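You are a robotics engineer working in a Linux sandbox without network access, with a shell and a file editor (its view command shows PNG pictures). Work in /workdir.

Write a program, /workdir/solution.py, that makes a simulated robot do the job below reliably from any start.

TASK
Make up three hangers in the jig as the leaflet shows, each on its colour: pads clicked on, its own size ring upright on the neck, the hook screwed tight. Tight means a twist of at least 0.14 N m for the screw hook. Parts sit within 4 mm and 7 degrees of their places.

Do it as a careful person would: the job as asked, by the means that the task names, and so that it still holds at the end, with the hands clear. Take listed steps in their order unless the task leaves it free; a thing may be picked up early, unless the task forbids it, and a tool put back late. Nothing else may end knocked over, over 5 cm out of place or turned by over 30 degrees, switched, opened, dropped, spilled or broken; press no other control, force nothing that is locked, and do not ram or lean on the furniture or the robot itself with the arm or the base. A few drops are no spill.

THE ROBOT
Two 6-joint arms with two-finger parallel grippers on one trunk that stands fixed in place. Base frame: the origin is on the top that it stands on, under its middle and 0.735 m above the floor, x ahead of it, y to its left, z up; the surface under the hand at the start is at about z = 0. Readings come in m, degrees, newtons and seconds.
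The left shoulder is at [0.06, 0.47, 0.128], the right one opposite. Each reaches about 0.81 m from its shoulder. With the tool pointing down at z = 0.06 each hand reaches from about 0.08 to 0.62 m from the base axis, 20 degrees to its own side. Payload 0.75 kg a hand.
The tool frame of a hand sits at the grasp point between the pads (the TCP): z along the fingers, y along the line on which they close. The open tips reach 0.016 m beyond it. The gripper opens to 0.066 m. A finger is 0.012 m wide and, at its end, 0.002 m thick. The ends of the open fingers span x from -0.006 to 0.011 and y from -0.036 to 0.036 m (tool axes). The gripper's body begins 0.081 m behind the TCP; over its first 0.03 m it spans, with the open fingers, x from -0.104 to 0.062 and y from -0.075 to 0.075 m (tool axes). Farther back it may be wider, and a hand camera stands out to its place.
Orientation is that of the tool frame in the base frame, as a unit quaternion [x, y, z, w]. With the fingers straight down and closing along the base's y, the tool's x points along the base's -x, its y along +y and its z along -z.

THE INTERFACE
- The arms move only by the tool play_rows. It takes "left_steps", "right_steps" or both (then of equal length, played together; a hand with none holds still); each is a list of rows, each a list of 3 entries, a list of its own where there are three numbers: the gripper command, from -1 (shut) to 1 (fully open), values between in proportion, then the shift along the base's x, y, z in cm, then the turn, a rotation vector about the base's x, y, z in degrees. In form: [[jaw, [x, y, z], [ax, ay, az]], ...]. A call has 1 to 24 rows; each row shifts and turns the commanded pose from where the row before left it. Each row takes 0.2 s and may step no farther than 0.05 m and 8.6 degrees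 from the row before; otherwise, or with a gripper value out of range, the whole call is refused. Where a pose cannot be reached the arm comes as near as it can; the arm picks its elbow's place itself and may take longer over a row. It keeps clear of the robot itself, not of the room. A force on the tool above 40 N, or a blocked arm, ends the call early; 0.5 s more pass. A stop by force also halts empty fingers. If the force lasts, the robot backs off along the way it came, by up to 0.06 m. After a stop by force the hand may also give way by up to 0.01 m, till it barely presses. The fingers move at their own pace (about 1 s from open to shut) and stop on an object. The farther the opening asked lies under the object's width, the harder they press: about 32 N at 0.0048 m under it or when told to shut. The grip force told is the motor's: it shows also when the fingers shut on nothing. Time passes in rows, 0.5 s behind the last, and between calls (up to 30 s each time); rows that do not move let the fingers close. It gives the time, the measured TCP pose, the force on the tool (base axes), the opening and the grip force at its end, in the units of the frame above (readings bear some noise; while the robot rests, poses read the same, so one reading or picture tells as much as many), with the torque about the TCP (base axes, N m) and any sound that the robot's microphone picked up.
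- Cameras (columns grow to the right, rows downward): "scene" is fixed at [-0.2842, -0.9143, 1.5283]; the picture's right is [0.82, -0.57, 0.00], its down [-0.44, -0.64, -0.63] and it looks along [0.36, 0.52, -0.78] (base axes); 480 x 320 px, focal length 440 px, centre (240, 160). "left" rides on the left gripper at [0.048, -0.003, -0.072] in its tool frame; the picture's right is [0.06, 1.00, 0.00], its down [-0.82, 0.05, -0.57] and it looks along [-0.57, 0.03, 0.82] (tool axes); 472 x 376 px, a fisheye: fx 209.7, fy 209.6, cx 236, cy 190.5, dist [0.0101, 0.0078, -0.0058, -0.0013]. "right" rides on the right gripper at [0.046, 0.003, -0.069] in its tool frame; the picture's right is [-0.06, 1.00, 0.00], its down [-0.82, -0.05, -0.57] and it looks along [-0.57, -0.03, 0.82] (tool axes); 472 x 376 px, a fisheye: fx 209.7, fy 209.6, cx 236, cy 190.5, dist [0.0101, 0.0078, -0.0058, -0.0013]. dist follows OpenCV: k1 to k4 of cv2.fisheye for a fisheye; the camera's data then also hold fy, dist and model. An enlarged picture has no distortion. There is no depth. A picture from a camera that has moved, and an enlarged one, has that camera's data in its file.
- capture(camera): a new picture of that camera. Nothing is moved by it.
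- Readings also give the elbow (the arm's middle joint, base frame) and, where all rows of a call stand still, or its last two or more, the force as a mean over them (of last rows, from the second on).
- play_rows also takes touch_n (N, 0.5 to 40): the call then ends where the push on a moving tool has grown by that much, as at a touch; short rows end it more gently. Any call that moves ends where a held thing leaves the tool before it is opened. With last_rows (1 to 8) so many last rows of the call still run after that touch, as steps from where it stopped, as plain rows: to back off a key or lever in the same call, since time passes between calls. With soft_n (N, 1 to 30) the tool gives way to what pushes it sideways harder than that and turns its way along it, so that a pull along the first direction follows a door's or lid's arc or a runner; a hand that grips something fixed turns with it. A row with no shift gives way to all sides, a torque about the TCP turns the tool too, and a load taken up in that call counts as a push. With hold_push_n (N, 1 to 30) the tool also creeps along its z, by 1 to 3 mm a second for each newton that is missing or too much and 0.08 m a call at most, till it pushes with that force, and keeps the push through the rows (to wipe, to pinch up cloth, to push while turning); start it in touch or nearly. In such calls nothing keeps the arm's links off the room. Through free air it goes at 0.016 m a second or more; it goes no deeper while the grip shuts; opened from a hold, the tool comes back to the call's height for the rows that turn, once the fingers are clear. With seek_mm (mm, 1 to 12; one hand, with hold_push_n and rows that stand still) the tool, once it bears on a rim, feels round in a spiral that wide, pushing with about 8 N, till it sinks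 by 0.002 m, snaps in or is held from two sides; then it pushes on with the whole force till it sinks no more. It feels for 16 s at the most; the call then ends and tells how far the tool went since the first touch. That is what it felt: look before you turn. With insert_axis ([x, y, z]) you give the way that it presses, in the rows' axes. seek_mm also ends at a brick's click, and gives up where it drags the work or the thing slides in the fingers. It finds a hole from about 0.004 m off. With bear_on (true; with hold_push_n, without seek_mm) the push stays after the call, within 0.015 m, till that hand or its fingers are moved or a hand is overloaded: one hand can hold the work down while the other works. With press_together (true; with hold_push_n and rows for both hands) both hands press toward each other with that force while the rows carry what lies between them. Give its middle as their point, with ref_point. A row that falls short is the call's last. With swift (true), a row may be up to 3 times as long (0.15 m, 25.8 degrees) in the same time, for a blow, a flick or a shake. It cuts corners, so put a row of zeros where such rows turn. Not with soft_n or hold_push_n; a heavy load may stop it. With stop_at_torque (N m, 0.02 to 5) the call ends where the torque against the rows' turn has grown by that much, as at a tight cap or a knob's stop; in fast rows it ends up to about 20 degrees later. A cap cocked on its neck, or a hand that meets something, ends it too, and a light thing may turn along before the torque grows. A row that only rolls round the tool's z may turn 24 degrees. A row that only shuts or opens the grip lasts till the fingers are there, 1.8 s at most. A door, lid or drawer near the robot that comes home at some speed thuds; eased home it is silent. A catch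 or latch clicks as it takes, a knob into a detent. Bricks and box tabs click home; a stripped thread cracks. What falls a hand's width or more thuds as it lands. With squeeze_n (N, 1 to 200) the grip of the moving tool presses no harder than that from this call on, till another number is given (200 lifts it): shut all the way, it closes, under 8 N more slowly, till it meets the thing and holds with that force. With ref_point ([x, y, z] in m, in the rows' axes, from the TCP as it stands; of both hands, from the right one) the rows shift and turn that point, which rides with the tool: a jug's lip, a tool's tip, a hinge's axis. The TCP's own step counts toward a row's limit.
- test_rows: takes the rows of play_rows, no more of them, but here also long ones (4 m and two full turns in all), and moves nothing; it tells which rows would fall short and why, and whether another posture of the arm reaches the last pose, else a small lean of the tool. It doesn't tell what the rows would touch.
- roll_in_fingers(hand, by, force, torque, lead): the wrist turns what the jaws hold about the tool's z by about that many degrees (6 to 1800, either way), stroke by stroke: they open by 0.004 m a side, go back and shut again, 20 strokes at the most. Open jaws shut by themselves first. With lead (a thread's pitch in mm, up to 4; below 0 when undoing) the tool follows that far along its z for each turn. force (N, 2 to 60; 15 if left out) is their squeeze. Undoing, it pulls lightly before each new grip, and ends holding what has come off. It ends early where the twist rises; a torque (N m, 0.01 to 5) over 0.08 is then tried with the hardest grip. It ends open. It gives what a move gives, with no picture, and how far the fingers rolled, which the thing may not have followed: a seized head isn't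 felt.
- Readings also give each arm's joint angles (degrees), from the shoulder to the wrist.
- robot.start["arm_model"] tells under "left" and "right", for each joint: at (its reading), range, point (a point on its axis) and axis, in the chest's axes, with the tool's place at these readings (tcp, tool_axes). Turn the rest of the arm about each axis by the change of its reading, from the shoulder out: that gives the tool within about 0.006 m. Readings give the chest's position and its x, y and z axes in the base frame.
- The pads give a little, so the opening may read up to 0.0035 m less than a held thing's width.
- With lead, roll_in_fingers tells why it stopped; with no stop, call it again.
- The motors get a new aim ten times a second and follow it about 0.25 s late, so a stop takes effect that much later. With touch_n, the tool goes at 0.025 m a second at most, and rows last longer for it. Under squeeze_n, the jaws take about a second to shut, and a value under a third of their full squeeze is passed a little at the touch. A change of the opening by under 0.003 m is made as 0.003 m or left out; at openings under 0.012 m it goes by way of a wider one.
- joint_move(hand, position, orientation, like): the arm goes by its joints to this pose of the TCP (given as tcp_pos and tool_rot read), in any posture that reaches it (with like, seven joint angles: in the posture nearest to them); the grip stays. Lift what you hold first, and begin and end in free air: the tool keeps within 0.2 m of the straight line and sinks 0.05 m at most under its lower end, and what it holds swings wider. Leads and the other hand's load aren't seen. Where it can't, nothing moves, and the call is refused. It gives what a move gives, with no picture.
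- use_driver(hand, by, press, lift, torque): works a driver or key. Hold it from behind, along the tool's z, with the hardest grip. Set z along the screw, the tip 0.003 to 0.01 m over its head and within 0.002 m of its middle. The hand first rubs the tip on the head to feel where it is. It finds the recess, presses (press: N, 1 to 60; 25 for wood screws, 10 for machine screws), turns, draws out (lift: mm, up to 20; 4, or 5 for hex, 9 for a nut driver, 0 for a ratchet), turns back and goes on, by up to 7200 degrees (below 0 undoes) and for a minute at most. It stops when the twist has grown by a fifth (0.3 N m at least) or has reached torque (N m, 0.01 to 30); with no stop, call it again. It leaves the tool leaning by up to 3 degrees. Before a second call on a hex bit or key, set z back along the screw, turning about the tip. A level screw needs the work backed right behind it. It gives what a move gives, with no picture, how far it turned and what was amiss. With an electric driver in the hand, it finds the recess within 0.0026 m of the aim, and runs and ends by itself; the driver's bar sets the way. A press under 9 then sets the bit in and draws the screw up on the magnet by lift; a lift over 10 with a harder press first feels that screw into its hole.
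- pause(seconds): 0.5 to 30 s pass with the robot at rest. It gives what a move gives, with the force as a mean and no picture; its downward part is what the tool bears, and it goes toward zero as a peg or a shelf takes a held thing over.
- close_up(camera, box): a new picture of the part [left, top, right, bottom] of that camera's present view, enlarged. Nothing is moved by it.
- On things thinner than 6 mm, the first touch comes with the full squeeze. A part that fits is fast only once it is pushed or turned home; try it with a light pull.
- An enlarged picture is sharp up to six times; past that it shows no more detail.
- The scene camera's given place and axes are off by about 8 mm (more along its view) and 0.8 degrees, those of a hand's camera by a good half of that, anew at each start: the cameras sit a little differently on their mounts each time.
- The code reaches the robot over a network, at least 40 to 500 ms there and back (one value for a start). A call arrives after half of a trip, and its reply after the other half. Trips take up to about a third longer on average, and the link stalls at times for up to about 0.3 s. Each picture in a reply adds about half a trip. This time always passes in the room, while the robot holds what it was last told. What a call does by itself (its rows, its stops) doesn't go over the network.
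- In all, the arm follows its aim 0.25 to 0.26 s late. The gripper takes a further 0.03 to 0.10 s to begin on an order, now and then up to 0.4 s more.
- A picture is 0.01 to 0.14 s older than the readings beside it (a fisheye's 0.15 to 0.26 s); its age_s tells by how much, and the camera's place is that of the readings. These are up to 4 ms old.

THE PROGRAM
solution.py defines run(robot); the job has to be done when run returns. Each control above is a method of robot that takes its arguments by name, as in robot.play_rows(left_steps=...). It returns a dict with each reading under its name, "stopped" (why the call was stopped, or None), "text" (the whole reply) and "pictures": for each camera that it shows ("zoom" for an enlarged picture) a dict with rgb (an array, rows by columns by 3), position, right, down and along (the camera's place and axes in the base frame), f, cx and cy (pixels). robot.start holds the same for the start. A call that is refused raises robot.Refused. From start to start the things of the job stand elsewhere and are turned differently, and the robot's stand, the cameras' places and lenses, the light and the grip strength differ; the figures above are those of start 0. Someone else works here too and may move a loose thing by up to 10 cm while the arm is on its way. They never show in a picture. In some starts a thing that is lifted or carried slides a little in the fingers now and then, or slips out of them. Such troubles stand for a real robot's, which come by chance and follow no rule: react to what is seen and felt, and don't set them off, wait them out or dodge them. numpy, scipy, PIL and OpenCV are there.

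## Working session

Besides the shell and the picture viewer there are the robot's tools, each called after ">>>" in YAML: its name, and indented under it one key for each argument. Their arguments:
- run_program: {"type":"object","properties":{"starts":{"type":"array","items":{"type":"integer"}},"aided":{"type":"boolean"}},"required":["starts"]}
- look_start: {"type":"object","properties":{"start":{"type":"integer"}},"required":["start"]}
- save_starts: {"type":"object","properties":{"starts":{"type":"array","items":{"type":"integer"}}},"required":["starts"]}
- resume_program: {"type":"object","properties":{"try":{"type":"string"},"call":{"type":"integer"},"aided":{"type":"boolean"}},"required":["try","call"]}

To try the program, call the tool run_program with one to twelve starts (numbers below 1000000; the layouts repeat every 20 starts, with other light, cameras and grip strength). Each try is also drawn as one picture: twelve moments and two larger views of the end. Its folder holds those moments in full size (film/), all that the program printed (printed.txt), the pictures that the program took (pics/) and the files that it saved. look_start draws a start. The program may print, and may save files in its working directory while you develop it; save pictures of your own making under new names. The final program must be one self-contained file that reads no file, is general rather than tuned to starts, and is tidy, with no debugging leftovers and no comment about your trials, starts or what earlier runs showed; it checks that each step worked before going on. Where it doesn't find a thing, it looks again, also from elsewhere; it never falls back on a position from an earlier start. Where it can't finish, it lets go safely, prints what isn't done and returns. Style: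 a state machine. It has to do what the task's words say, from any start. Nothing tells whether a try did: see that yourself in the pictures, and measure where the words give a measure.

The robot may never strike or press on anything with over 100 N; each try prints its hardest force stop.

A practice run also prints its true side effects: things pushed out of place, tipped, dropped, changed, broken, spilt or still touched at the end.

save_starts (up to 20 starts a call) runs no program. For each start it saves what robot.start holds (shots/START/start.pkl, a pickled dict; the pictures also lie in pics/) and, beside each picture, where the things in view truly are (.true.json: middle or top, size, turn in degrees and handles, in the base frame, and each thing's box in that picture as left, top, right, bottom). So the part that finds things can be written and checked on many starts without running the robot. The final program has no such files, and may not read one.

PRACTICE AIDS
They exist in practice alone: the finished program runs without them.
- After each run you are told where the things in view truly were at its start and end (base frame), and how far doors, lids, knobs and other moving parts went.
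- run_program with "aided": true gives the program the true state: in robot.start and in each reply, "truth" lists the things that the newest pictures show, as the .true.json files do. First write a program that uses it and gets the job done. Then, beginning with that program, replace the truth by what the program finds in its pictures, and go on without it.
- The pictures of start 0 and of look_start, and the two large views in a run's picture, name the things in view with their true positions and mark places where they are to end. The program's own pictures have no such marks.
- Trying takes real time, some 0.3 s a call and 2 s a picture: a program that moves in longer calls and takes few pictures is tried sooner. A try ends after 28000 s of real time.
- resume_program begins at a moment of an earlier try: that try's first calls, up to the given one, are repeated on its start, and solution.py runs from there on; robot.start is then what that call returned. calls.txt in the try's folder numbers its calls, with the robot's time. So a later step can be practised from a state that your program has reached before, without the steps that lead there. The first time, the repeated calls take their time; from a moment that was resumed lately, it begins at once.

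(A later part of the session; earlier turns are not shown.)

```bash
cd /workdir; ls src dev; wc -l src/*.py; cat src/a_geometry.py src/b_vision.py
```

```text
dev:
__pycache__
an1.py
an2.py
boot.py
bundle.py
calls.py
cmdtrack.py
exp.py
fing.pkl
grid.py
h_plan.py
kin.pkl
kin0.py
lib.py
m1.py
mont.py
mounts.pkl
parts.py
pm.py
scenes.pkl
stops.py
survey.pkl
sv.py
t1.py
t10.py
t11.py
t12.py
t13.py
t14.py
t15.py
t16.py
t17.py
t18.py
t19.py
t2.py
t20.py
t21.py
t22.py
t23.py
t24.py
t25.py
t3.py
t4.py
t5.py
t6.py
t7.py
t8.py
t9.py
tile.py
truth.py
vis.py

src:
__pycache__
a_geometry.py
b_vision.py
c_models.py
d_parts.py
e_kinematics.py
f_arm.py
g_setup.py
h_kinds.py
i_find.py
  202 src/a_geometry.py
  215 src/b_vision.py
   71 src/c_models.py
   95 src/d_parts.py
  199 src/e_kinematics.py
  278 src/f_arm.py
   93 src/g_setup.py
   93 src/h_kinds.py
  260 src/i_find.py
 1506 total
import itertools
import math

import cv2
import numpy as np
from scipy.spatial import ConvexHull
from scipy.spatial.transform import Rotation

MM = 0.001
X, Y, Z = np.eye(3)


# ---------------------------------------------------------------------------------------------
# Rigid poses (4 x 4 matrices; metres and degrees)
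# ---------------------------------------------------------------------------------------------

def turn(vector):
    """Rotation matrix of a rotation vector in degrees."""
    return cv2.Rodrigues(np.radians(np.asarray(vector, float)))[0]


def turn_of(matrix):
    return Rotation.from_matrix(matrix[:3, :3]).as_rotvec(degrees=True)


def pose(place=(0, 0, 0), rotation=None):
    result = np.eye(4)
    result[:3, 3] = place
    if rotation is not None:
        result[:3, :3] = rotation
    return result


def spin(vector):
    return pose(rotation=turn(vector))


def inv(frame):
    return pose(-frame[:3, :3].T @ frame[:3, 3], frame[:3, :3].T)


def tidy(frame):
    """Clears a pose of rounding errors."""
    return pose(frame[:3, 3], Rotation.from_matrix(frame[:3, :3]).as_matrix())


def nudge(change):
    """The pose of a shift (m) and a rotation vector (radians)."""
    return pose(change[:3], turn(np.degrees(change[3:])))


def put(frame, points):
    return np.asarray(points, float) @ frame[:3, :3].T + frame[:3, 3]


def norm(vector):
    return float(np.linalg.norm(vector))


def unit(vectors):
    return vectors / np.maximum(np.linalg.norm(vectors, axis=-1, keepdims=True), 1e-12)


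def angle(a, b):
    return math.degrees(math.atan2(norm(np.cross(a, b)), np.dot(a, b)))


def heading(vector):
    return math.degrees(math.atan2(vector[1], vector[0]))


def wrap(degrees, period=360):
    return (degrees + period / 2) % period - period / 2


def swing(a, b):
    """The least rotation that takes direction a to direction b."""
    return turn(unit(np.cross(a, b)) * angle(a, b))


def gap(a, b):
    """Distance and angle between two poses."""
    return norm(a[:3, 3] - b[:3, 3]), norm(turn_of(inv(a) @ b))


def blend(a, b, share):
    return pose(a[:3, 3] + share * (b[:3, 3] - a[:3, 3]),
                a[:3, :3] @ turn(share * turn_of(inv(a) @ b)))


def about(point, rotation):
    """The motion that turns things about a point."""
    return pose(point - rotation @ point, rotation)


# ---------------------------------------------------------------------------------------------
# Shapes: edges to be matched in pictures, and convex lumps that hide things or are in the way
# ---------------------------------------------------------------------------------------------

ANY, PALE, DARK, WOOD, RED, YELLOW, BLUE, METAL = range(8)


class Lump:
    def __init__(self, points):
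        hull = ConvexHull(points)
        self.points = points[hull.vertices]
        self.planes = np.unique(hull.equations.round(7), axis=0)
        self.centre = (self.points.min(0) + self.points.max(0)) / 2
        self.radius = np.linalg.norm(self.points - self.centre, axis=1).max()

    def blocks(self, points, eye, grow):
        """Which of the points it hides from the eye."""
        ways = points - eye
        share = np.clip(ways @ (self.centre - eye) / (ways * ways).sum(1), 0, 1)
        miss = np.linalg.norm(eye + share[:, None] * ways - self.centre, axis=1)
        near = np.flatnonzero(miss < self.radius + 2 * abs(grow))
        hidden = np.zeros(len(points), bool)
        if len(near):
            rate = ways[near] @ self.planes[:, :3].T
            rate[np.abs(rate) < 1e-12] = 1e-12
            cross = (grow - self.planes[:, 3] - self.planes[:, :3] @ eye) / rate
            enter = np.where(rate < 0, cross, 0).max(1)
            hidden[near] = enter < np.where(rate > 0, cross, 1).min(1).clip(max=1)
        return hidden

    def distance(self, points):
        """A lower bound of the points' distance from it, below zero inside."""
        return (points @ self.planes[:, :3].T + self.planes[:, 3]).max(1)


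class Shape:
    """Sizes are given in mm and kept in m."""

    def __init__(self, spacing):
        self.spacing = spacing
        self.lumps = []
        self.samples = np.zeros((0, 15))

    def lump(self, points):
        self.lumps.append(Lump(np.reshape(points, (-1, 3)) * MM))

    def edges(self, starts, ends, faces_a, faces_b, colour, creased, spacing=None):
        """Samples edges that lie between faces of the given normals."""
        lengths = np.linalg.norm(ends - starts, axis=1)
        counts = np.ceil(lengths / (spacing or self.spacing) - 0.0123).astype(int)
        index = np.repeat(np.arange(len(counts)), counts)
        share = (np.arange(len(index)) - (counts.cumsum() - counts)[index] + 0.5) / counts[index]
        points = starts[index] + share[:, None] * (ends - starts)[index]
        self.samples = np.vstack([self.samples, np.column_stack([
            points * MM, unit(ends - starts)[index], faces_a[index], faces_b[index],
            np.full(len(index), colour), np.broadcast_to(creased, len(counts))[index],
            (lengths[index] / counts[index]) * MM])])

    def mark(self, corners, colour, spacing=None):
        """The border of a flat patch that faces up, of that colour to the left of the way round."""
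        starts = np.asarray(corners, float)
        ends = np.roll(starts, -1, 0)
        up = np.tile(Z, (len(starts), 1))
        self.edges(starts, ends, up, unit(np.cross(ends - starts, up)), colour, 2, spacing)

    def loft(self, loops, colour, crease=40, solid=True, spacing=None):
        """A closed surface through loops that have the same number of points."""
        loops = np.asarray(loops, float)
        closed = np.allclose(loops[0], loops[-1])
        ahead = np.roll(loops, -1, 1)
        faces = np.cross(ahead[1:] - loops[:-1], loops[1:] - ahead[:-1])
        caps = np.cross(loops, ahead).sum(1)
        volume = (faces * loops[:-1]).sum() + caps[-1] @ loops[-1, 0] - caps[0] @ loops[0, 0]
        faces, caps = unit(faces) * np.sign(volume), unit(caps) * np.sign(volume)
        flat = np.ones((1, loops.shape[1], 1))
        below = np.concatenate([faces[-1:] if closed else -caps[0] * flat, faces])
        above = np.concatenate([faces, faces[:1] if closed else caps[-1] * flat])
        last = len(loops) - closed
        for group in ((loops[:last], ahead[:last], below[:last], above[:last]),
                      (loops[:-1], loops[1:], faces, np.roll(faces, 1, 1))):
            starts, ends, a, b = (part.reshape(-1, 3) for part in group)
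            bend = (a * b).sum(1)
            keep = bend < 1 - 1e-6
            self.edges(starts[keep], ends[keep], a[keep], b[keep], colour,
                       bend[keep] < math.cos(math.radians(crease)), spacing)
        if solid:
            self.lump(loops)

    def box(self, low, high, colour, **options):
        self.loft([[(low[0], low[1], z), (high[0], low[1], z), (high[0], high[1], z),
                    (low[0], high[1], z)] for z in (low[2], high[2])], colour, **options)

    def lathe(self, profile, colour, centre=(0, 0, 0), sides=32, **options):
        """A body of revolution about z, from (radius, height) pairs."""
        self.loft([circle(radius, height, sides) + centre for radius, height in profile],
                  colour, **options)

    def blocks(self, points, eye, grow):
        hidden = np.zeros(len(points), bool)
        for lump in self.lumps:
            hidden |= lump.blocks(points, eye, grow)
        return hidden


def circle(radius, height, sides):
    steps = np.arange(sides) * 2 * math.pi / sides
    return np.column_stack([radius * np.cos(steps), radius * np.sin(steps), np.full(sides, height)])
from a_geometry import *  # DEV


# ---------------------------------------------------------------------------------------------
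# Pictures, and the fitting of shapes to their edges
# ---------------------------------------------------------------------------------------------

class View:
    """A picture. Its frame has x to the right, y down and z along the line of sight."""

    def __init__(self, picture):
        self.rgb = np.asarray(picture["rgb"])
        self.frame = pose(picture["position"], Rotation.from_matrix(np.column_stack(
            [picture["right"], picture["down"], picture["along"]])).as_matrix())
        self.focal = np.array([picture["f"], picture.get("fy", picture["f"])])
        self.middle = np.array([picture["cx"], picture["cy"]]) - 0.5
        self.dist = np.asarray(picture["dist"]) if picture.get("model") == "fisheye" else None
        self.height, self.width = self.rgb.shape[:2]
        self.screens = []

    def bend(self, theta):
        return theta * (1 + sum(k * theta ** (2 * n + 2) for n, k in enumerate(self.dist)))

    def project(self, local):
        """Pixels of points that are given in the camera's frame."""
        if self.dist is None:
            scale = 1 / np.maximum(local[..., 2], 1e-4)
        else:
            radius = np.maximum(np.hypot(local[..., 0], local[..., 1]), 1e-9)
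            scale = self.bend(np.minimum(np.arctan2(radius, local[..., 2]), 1.4)) / radius
        return local[..., :2] * scale[..., None] * self.focal + self.middle

    def pixels(self, points):
        return self.project(put(inv(self.frame), points))

    def rays(self, pixels):
        """Directions in the base frame."""
        flat = (np.asarray(pixels, float) - self.middle) / self.focal
        depth = np.ones(flat.shape[:-1])
        if self.dist is not None:
            radius = np.maximum(np.linalg.norm(flat, axis=-1), 1e-9)
            theta = radius.copy()
            for _ in range(4):
                theta = np.minimum(theta + radius - self.bend(theta), 1.45)
            depth = radius / np.tan(theta)
        return unit(np.concatenate([flat, depth[..., None]], -1)) @ self.frame[:3, :3].T

    def on_level(self, pixels, height):
        rays = self.rays(pixels)
        eye = self.frame[:3, 3]
        return eye + rays * ((height - eye[2]) / np.minimum(rays[..., 2:], -0.05))

    def shows(self, pixels, border=3):
        inside = ((pixels > border) & (pixels < [self.width - 1 - border, self.height - 1 - border]))
        inside = inside.all(-1)
        if self.dist is not None:
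            offset = pixels - self.middle
            inside &= (np.linalg.norm(offset, axis=-1) < 226 - border) & (offset[..., 1] < 135)
        return inside

    def screened(self, points):
        """Which points (base frame) lie behind what rides with the camera."""
        hidden = np.zeros(len(points), bool)
        for shape, place, grow in self.screens:
            back = inv(self.frame @ place)
            hidden |= shape.blocks(put(back, points), put(back, self.frame[:3, 3]), grow)
        return hidden

    def colours(self, pixels):
        pixels = pixels.astype(np.float32)
        return cv2.remap(self.rgb.astype(np.float32), pixels[..., 0], pixels[..., 1],
                         cv2.INTER_LINEAR, borderMode=cv2.BORDER_REPLICATE)


def tint(rgb, colour):
    """A measure that is higher on a thing of that colour than round it."""
    r, g, b = rgb[..., 0], rgb[..., 1], rgb[..., 2]
    total = r + g + b + 30
    if colour == PALE:
        return 0.3 * np.log(b + 10) - 0.5 * np.abs(r - b) / total
    if colour == DARK:
        return -0.35 * np.log(total)
    if colour == WOOD:
        return (r - b) / total + 0.15 * np.log(total)
    if colour == YELLOW:
        return 1.5 * (g - b) / total + 0.05 * np.log(total)
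    return (r - g) / total if colour == RED else (b - r) / total


class Outline:
    """The edges of a placed shape that a view should show."""

    def __init__(self, view, shape, place, others=(), pitch=5.0, only=None):
        self.view = view
        samples = shape.samples if only is None else shape.samples[only(shape.samples[:, :3])]
        eye = put(inv(place), view.frame[:3, 3])
        sight = unit(eye - samples[:, :3])
        face_a, face_b = (samples[:, 6:9] * sight).sum(1), (samples[:, 9:12] * sight).sum(1)
        creased = samples[:, 13]
        rim = ((face_a > 0) != (face_b > 0)) & (creased < 2)
        keep = rim | ((creased == 1) & (np.minimum(face_a, face_b) > 0.08))
        keep |= (creased == 2) & (face_a > 0.15)
        samples, rim = samples[keep], rim[keep] | (creased[keep] == 2)
        points = put(place, samples[:, :3])
        pixels = view.pixels(points)
        along = view.pixels(points + samples[:, 3:6] @ place[:3, :3].T * 1e-5) - pixels
        length = np.linalg.norm(along, axis=1) * 1e5 * samples[:, 14]
        keep = np.flatnonzero(view.shows(pixels) & ((points - view.frame[:3, 3]) @ view.frame[:3, 2] > 0.01))
        keep = keep[np.diff(np.floor(np.cumsum(np.minimum(length[keep] / pitch, 1)) + 0.5), prepend=0) > 0]
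        keep = keep[~view.screened(points[keep])]
        for other, where in ((shape, place), *others):
            back = inv(where)
            keep = keep[~other.blocks(put(back, points[keep]), put(back, view.frame[:3, 3]), -0.25 * MM)]
        samples = samples[keep]
        self.local, self.pixels, self.along = samples[:, :3], pixels[keep], unit(along[keep])
        outward = (samples[:, 6:9] * (samples[:, 13:14] < 2) + samples[:, 9:12]) @ place[:3, :3].T
        across = self.along[:, ::-1] * [1, -1]
        sense = ((view.pixels(points[keep] + outward * 1e-5) - self.pixels) * across).sum(1)
        self.across = across * np.where(sense < 0, -1, 1)[:, None]
        self.colour = np.where(rim[keep], samples[:, 12], ANY)
        scale = view.focal[0] * MM / norm(eye)
        self.calm = int(np.clip(2.2 * scale + 2, 4, 14)) if METAL in self.colour else 0

    def find(self, reach):
        """Notes the three best edges across each sample: their offsets and strengths."""
        stride = max(1.0, reach / 14)
        count = math.ceil(reach / stride) + 4
        steps = np.arange(-count, count + 1 + self.calm) * stride
        self.offsets = self.strengths = np.zeros((0, 3))
        if not len(self.pixels):
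            return
        line = self.pixels[:, None] + steps[:, None] * self.across[:, None]
        taps = np.array([-1.5, 0, 1.5]) * stride
        rgb = self.view.colours(np.concatenate([line + t * self.along[:, None] for t in taps]))
        rgb = rgb.reshape(3, len(line), -1, 3).mean(0)
        inner, outer = (rgb[:, :-4] + rgb[:, 1:-3]) / 2, (rgb[:, 3:-1] + rgb[:, 4:]) / 2
        step = 0.35 * np.linalg.norm(np.log((inner + 10) / (outer + 10)), axis=2) / math.sqrt(3)
        for colour in np.unique(self.colour[self.colour != ANY]):
            rows = self.colour == colour
            if colour != METAL:
                step[rows] = tint(inner[rows], colour) - tint(outer[rows], colour)
        middle = step[:, 1:-1]
        peaks = np.where((middle >= step[:, :-2]) & (middle > step[:, 2:]), middle, 0)
        if self.calm:
            # Polished metal has strong edges within it; its rim is the one with none farther out.
            beyond = np.max([np.roll(middle, -k, 1) for k in range(3, self.calm + 1)], 0)
            rims = 0.015 + 0.1 * (peaks / (peaks + 0.03) - beyond / (beyond + 0.03) - 0.1)
            peaks = np.where((self.colour == METAL)[:, None], rims, peaks)
            peaks[:, -self.calm:] = 0
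        peaks *= self.view.shows(line[:, 3:-3], 1)
        best = np.argsort(-peaks, 1)[:, :3]
        rows = np.arange(len(line))[:, None]
        window = rgb[rows[..., None], best[..., None] + np.arange(7)]
        first, last = window[:, :, :2].mean(2), window[:, :, -2:].mean(2)
        change = (first - last)[:, :, None]
        share = ((window - last[:, :, None]) * change).sum(3) / ((change * change).sum(3) + 1e-6)
        shift = np.clip(share[:, :, 1:-1].clip(-0.1, 1.1).sum(2) - 2.5, -1.5, 1.5)
        self.offsets = steps[best + 3] + shift * stride
        self.strengths = np.clip((peaks[rows, best] - 0.015) / 0.07, 0, 1)


class Fit:
    """Moves a pivot, and the shapes that ride on it, till their edges lie on those in the views.

    spread holds the doubt of the first guess, along (m) and about (degrees) the pivot's axes.
    reaches are the widths of the search in pixels, one for each round. parts lists the shapes
    with their poses on the pivot, or gives that list for a view.
    """

    def __init__(self, views, parts, pivot, spread, reaches, others=(), only=None, pitch=5.0):
        sigma = np.concatenate([spread[:3], np.radians(spread[3:])])
        self.pivot = pivot = tidy(pivot)
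        for reach in reaches:
            self.outlines = []
            for view in views:
                riders = parts(view) if callable(parts) else parts
                placed = [(shape, self.pivot @ place) for shape, place in riders]
                for n, (shape, place) in enumerate(placed):
                    rest = [*placed[:n], *placed[n + 1:], *others]
                    outline = Outline(view, shape, place, rest, pitch, only)
                    outline.find(reach)
                    outline.riding = put(riders[n][1], outline.local)
                    self.outlines.append(outline)
            self.count = sum(len(outline.pixels) for outline in self.outlines)
            self.share, self.doubt = 0.0, np.diag(sigma ** 2)
            if self.count < 8:
                break
            self.settle(pivot, sigma, reach)
        self.motion = self.pivot @ inv(pivot)
        self.error = math.sqrt(np.trace(self.doubt[:3, :3]))

    def shifts(self, pivot):
        return np.concatenate([((o.view.pixels(put(pivot, o.riding)) - o.pixels) * o.across).sum(1)
                               for o in self.outlines])

    def settle(self, start, sigma, reach):
        offsets = np.concatenate([outline.offsets for outline in self.outlines])
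        strengths = np.concatenate([outline.strengths for outline in self.outlines])
        origin = self.pivot
        slope = np.column_stack([self.shifts(origin @ nudge(step)) for step in np.eye(6) * 1e-5]) * 1e5
        moved = inv(start) @ origin
        before = np.concatenate([moved[:3, 3], np.radians(turn_of(moved))])
        change = np.zeros(6)
        for width in np.geomspace(max(reach / 2, 1), max(reach / 10, 0.6), 10):
            miss = offsets - (slope @ change)[:, None]
            weight = strengths * np.exp(-0.5 * (miss / width) ** 2)
            weight /= weight.sum(1, keepdims=True) + 0.1
            scale = 1 / (4 * width ** 2)
            normal = scale * (slope.T * weight.sum(1)) @ slope + np.diag(sigma ** -2.0)
            pull = scale * slope.T @ (weight * miss).sum(1) - (before + change) / sigma ** 2
            change += np.linalg.solve(normal, pull)
        self.pivot = origin @ nudge(change)
        self.doubt = np.linalg.inv(normal)
        self.matched = (strengths * (np.abs(miss) < max(1.5, reach / 5))).max(1)
        self.share = float(np.mean(self.matched > 0.25))
```

```bash
cd /workdir; cat src/c_models.py src/d_parts.py
```

```text
from b_vision import *  # DEV

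BOARD = np.array([165.1, 420.5])
BOARD_TOP = 11.0
SOCKETS = [(115.4, -351.3), (115.4, -283.3), (115.4, -215.2)]
SOCKET_TOP = 24.7
PLATE_TOP = 31.0
PITCH = 80.0
PATCHES = {YELLOW: -1, RED: 0, BLUE: 1}


def make_bench():
    """The jig on its board, with the hook sockets and the hanger rack; the jig's middle is the origin."""
    bench = Shape(4)
    bench.box((-109.5, -154.5, BOARD_TOP), (109.5, 154.5, PLATE_TOP), WOOD)
    rail = [(0, PLATE_TOP), (8.4, PLATE_TOP), (8.4, 43), (2.5, 43), (0, 39.1)]
    stop = [(0, PLATE_TOP), (11, PLATE_TOP), (11, 43), (2.5, 43), (0, 39.1)]
    for colour, k in PATCHES.items():
        x = k * PITCH
        bench.mark([(x + dx, y, PLATE_TOP) for dx, y in ((-20, -45), (20, -45), (20, 45), (-20, 45))], colour, 2)
        bench.lathe([(9.3, BOARD_TOP), (9.3, SOCKET_TOP)], WOOD, (*SOCKETS[k + 1], 0), 24)
        for end in (-1, 1):
            bench.loft([[(x + dx, end * (140.9 + dy), z) for dy, z in stop] for dx in (-14.85, 14.85)],
                       ANY, 30, spacing=2)
            for side in (-1, 1):
                bench.loft([[(x + side * (6.45 + dx), end * y, z) for dx, z in rail] for y in (105, 140.9)],
                           ANY, 30, spacing=2)
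                y = 277.6 + 62.3 * k
                bench.box((end * 105.5, y + side * 6.6, BOARD_TOP), (end * 135, y + side * 12.5, 22), WOOD)
    a, b = BOARD - 5
    bench.mark([(-a, -b, BOARD_TOP), (-a, b, BOARD_TOP), (a, b, BOARD_TOP), (a, -b, BOARD_TOP)], WOOD)
    bench.lump([(x * BOARD[0], y * BOARD[1], z) for x in (-1, 1) for y in (-1, 1) for z in (0, BOARD_TOP - 0.3)])
    return bench


def make_surroundings():
    """The leaflet on its stand, the tub and the two walls, all a little larger than they are."""
    things = Shape(9)
    things.lump([(x, y, z) for y in (-290, 270) for x, z in ((188, 0), (335, 290), (420, 290), (420, 0))])
    for low, high in (((-170, -760, 0), (240, -545, 85)), ((-500, 640, 0), (500, 760, 900)),
                      ((400, -760, 0), (500, 760, 900))):
        things.lump(list(itertools.product(*zip(low, high))))
    return things


def make_stand():
    """The robot's own fixed parts, in its base frame."""
    stand = Shape(9)
    for x, y, radius, top in ((0, 0, 62, 900), (60, 470, 115, 50), (60, -470, 115, 50), (60, 470, 85, 200),
                              (60, -470, 85, 200)):
        stand.lump([circle(radius, z, 12) + (x, y, 0) for z in (0, top)])
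    return stand


def make_finger(side):
    finger = Shape(0.7)
    tip = [(-1.5, -0.07, 16), (8.53, -0.07, 16), (8.53, 1.52, 16), (-1.5, 1.52, 16)]
    root = [(-18.1, 4.59, -30), (17.39, 4.59, -30), (17.39, 22.59, -30), (-18.1, 17.6, -30)]
    finger.loft(np.array([tip, root]) * [1, side, 1], DARK, crease=179)
    finger.lump(np.array(root + [(x, y, -58) for x in (-29, 23) for y in (7, 28)]) * [1, side, 1])
    finger.lump([(x, side * y, z) for x, z in ((-29, -50), (20, -42), (29, -45), (33, -56), (22, -81),
                                              (-24, -81)) for y in (6, 30)])
    return finger


BENCH, SURROUNDINGS, STAND = make_bench(), make_surroundings(), make_stand()
FINGERS = {side: make_finger(side) for side in (-1, 1)}


def fingers_at(opening):
    return [(FINGERS[side], pose((0, side * opening / 2, 0))) for side in (-1, 1)]
from c_models import *  # DEV


# ---------------------------------------------------------------------------------------------
# The parts. Each has z up as it sits in the finished hanger, and x along the hanger.
# ---------------------------------------------------------------------------------------------

NECK_TOP, COLLAR_TOP, PEG_AT, PEG_TOP, ARM_TOP = 88.2, 72.3, 114.0, 33.0, 26.0
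CHANNEL_TOP, PAD_TOP = 10.3, 21.0
RING_RADIUS, RING_TOP = 13.5, 14.6
STUB, LOOP_AT, LOOP_RADIUS, WIRE = 12.0, 50.0, 21.0, 2.1


def make_hanger(colour):
    hanger = Shape(1.5)
    sections = [(13, 44.2, 72, 5.87), (22, 42.5, 70.2, 5.87), (31, 38, 65.5, 5.87), (42, 29.8, 57, 5.87),
                (55, 18.2, 44.6, 5.87), (66, 9.1, 35.6, 5.87), (74, 4.3, 30.3, 5.87), (82, 1.4, 27.1, 5.87),
                (90, 0, ARM_TOP, 5.87), (136, 0, ARM_TOP, 5.87), (140, 2.8, 21.7, 4.74)]
    bevel = 0.84
    half = np.array([[(x, side * y, z) for side in (1, -1) for y, z in (
        (wide - bevel, low), (wide, low + bevel), (wide, high - bevel), (wide - bevel, high))[::side]]
        for x, low, high, wide in sections])
    loops = np.concatenate([half[::-1] * [-1, 1, 1], half])
    hanger.loft(loops, colour, 60, solid=False)
    for pair in zip(loops, loops[1:]):
        hanger.lump(pair)
    hanger.lathe([(11.04, 68.2), (11.04, COLLAR_TOP)], ANY, spacing=0.7)
    hanger.lathe([(7.46, COLLAR_TOP - 1), (7.46, NECK_TOP)], ANY, spacing=0.7)
    hanger.mark(circle(3.38, NECK_TOP, 16), DARK, 0.7)
    for end in (-1, 1):
        hanger.lathe([(3, ARM_TOP - 1), (3, PEG_TOP - 1.5), (2, PEG_TOP)], ANY, (end * PEG_AT, 0, 0), 16, spacing=0.7)
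    return hanger


def pad_plan():
    way = circle(1, 0, 40) @ turn(Z * 4.5)
    plan = way * (np.abs(way) ** 3.5).sum(1, keepdims=True) ** (-1 / 3.5) * (22.6, 16.8, 0)
    return plan.clip(-22.15, 22.15)


def make_pad():
    pad = Shape(2.5)
    plan = pad_plan()
    loops = np.array([plan * scale + Z * z for scale, z in ((1, 0), (1, 11.5), (0.8, 17.9), (0.5, 19.9), (0.1, PAD_TOP))])
    pad.loft(loops, PALE, 70, solid=False)
    pad.samples = pad.samples[(np.abs(pad.samples[:, 1]) > 6.7 * MM) | (pad.samples[:, 2] > CHANNEL_TOP * MM)]
    for side in (-1, 1):
        mouth = np.array([(side * 22.15, y, z) for y, z in ((-6.5, 0), (-6.5, CHANNEL_TOP), (6.5, CHANNEL_TOP), (6.5, 0))])
        pad.edges(mouth[:-1], mouth[1:], np.tile(side * X, (3, 1)), np.array([Y, -Z, -Y]), PALE, 1, 0.8)
        lip = np.array([(-22.15, side * 6.5, 0), (22.15, side * 6.5, 0)])
        pad.edges(lip[:1], lip[1:], -Z[None], -side * Y[None], PALE, 1, 1.5)
        foot = np.vstack([plan[side * plan[:, 1] > 6.5], lip])
        pad.lump([foot, foot + Z * 11])
    loops[0, :, 2] = CHANNEL_TOP
    pad.lump(loops)
    return pad


def make_ring(colour):
    ring = Shape(1)
    profile = [(8.1, 0), (RING_RADIUS, 0), (RING_RADIUS, RING_TOP), (8.1, RING_TOP)]
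    ring.lathe(profile + profile[:1], colour, solid=False)
    ring.samples[np.hypot(*ring.samples[:, :2].T) < 10 * MM, 12] = ANY
    loops = np.array([circle(radius, z, 16) for radius, z in profile])
    for k in range(16):
        ring.lump(loops[:, [k - 1, k]])
    return ring


def wire_path():
    """The middle line of the hook, from the flange to the open end."""
    steps = np.radians(np.linspace(-39, 206, 13))
    loop = LOOP_RADIUS * np.column_stack([np.cos(steps), 0 * steps, np.sin(steps)]) + Z * LOOP_AT
    return np.vstack([Z * 4, Z * 22, loop])


def make_hook():
    hook = Shape(1.3)
    path = wire_path()
    legs = unit(np.diff(path, axis=0))
    along = unit(np.vstack([legs[:1], legs[1:] + legs[:-1], legs[-1:]]))
    across = np.cross(Y, along) / np.append(1, (along[1:] * legs).sum(1))[:, None]
    rim = circle(WIRE, 0, 12)
    loops = path[:, None] + rim[:, :1] * across[:, None] + rim[:, 1:2] * Y
    hook.loft(loops, METAL, 179, solid=False)
    for pair in zip(loops, loops[1:]):
        hook.lump(pair)
    hook.lathe([(10, 0), (10, 3), (3, 5)], METAL, spacing=0.7)
    hook.lathe([(2, -STUB), (3, 1.5 - STUB), (3, 0.5)], METAL, sides=16, crease=179, spacing=0.7)
    return hook


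HANGERS = {colour: make_hanger(colour) for colour in PATCHES}
RINGS = {colour: make_ring(colour) for colour in PATCHES}
PAD, HOOK = make_pad(), make_hook()
```

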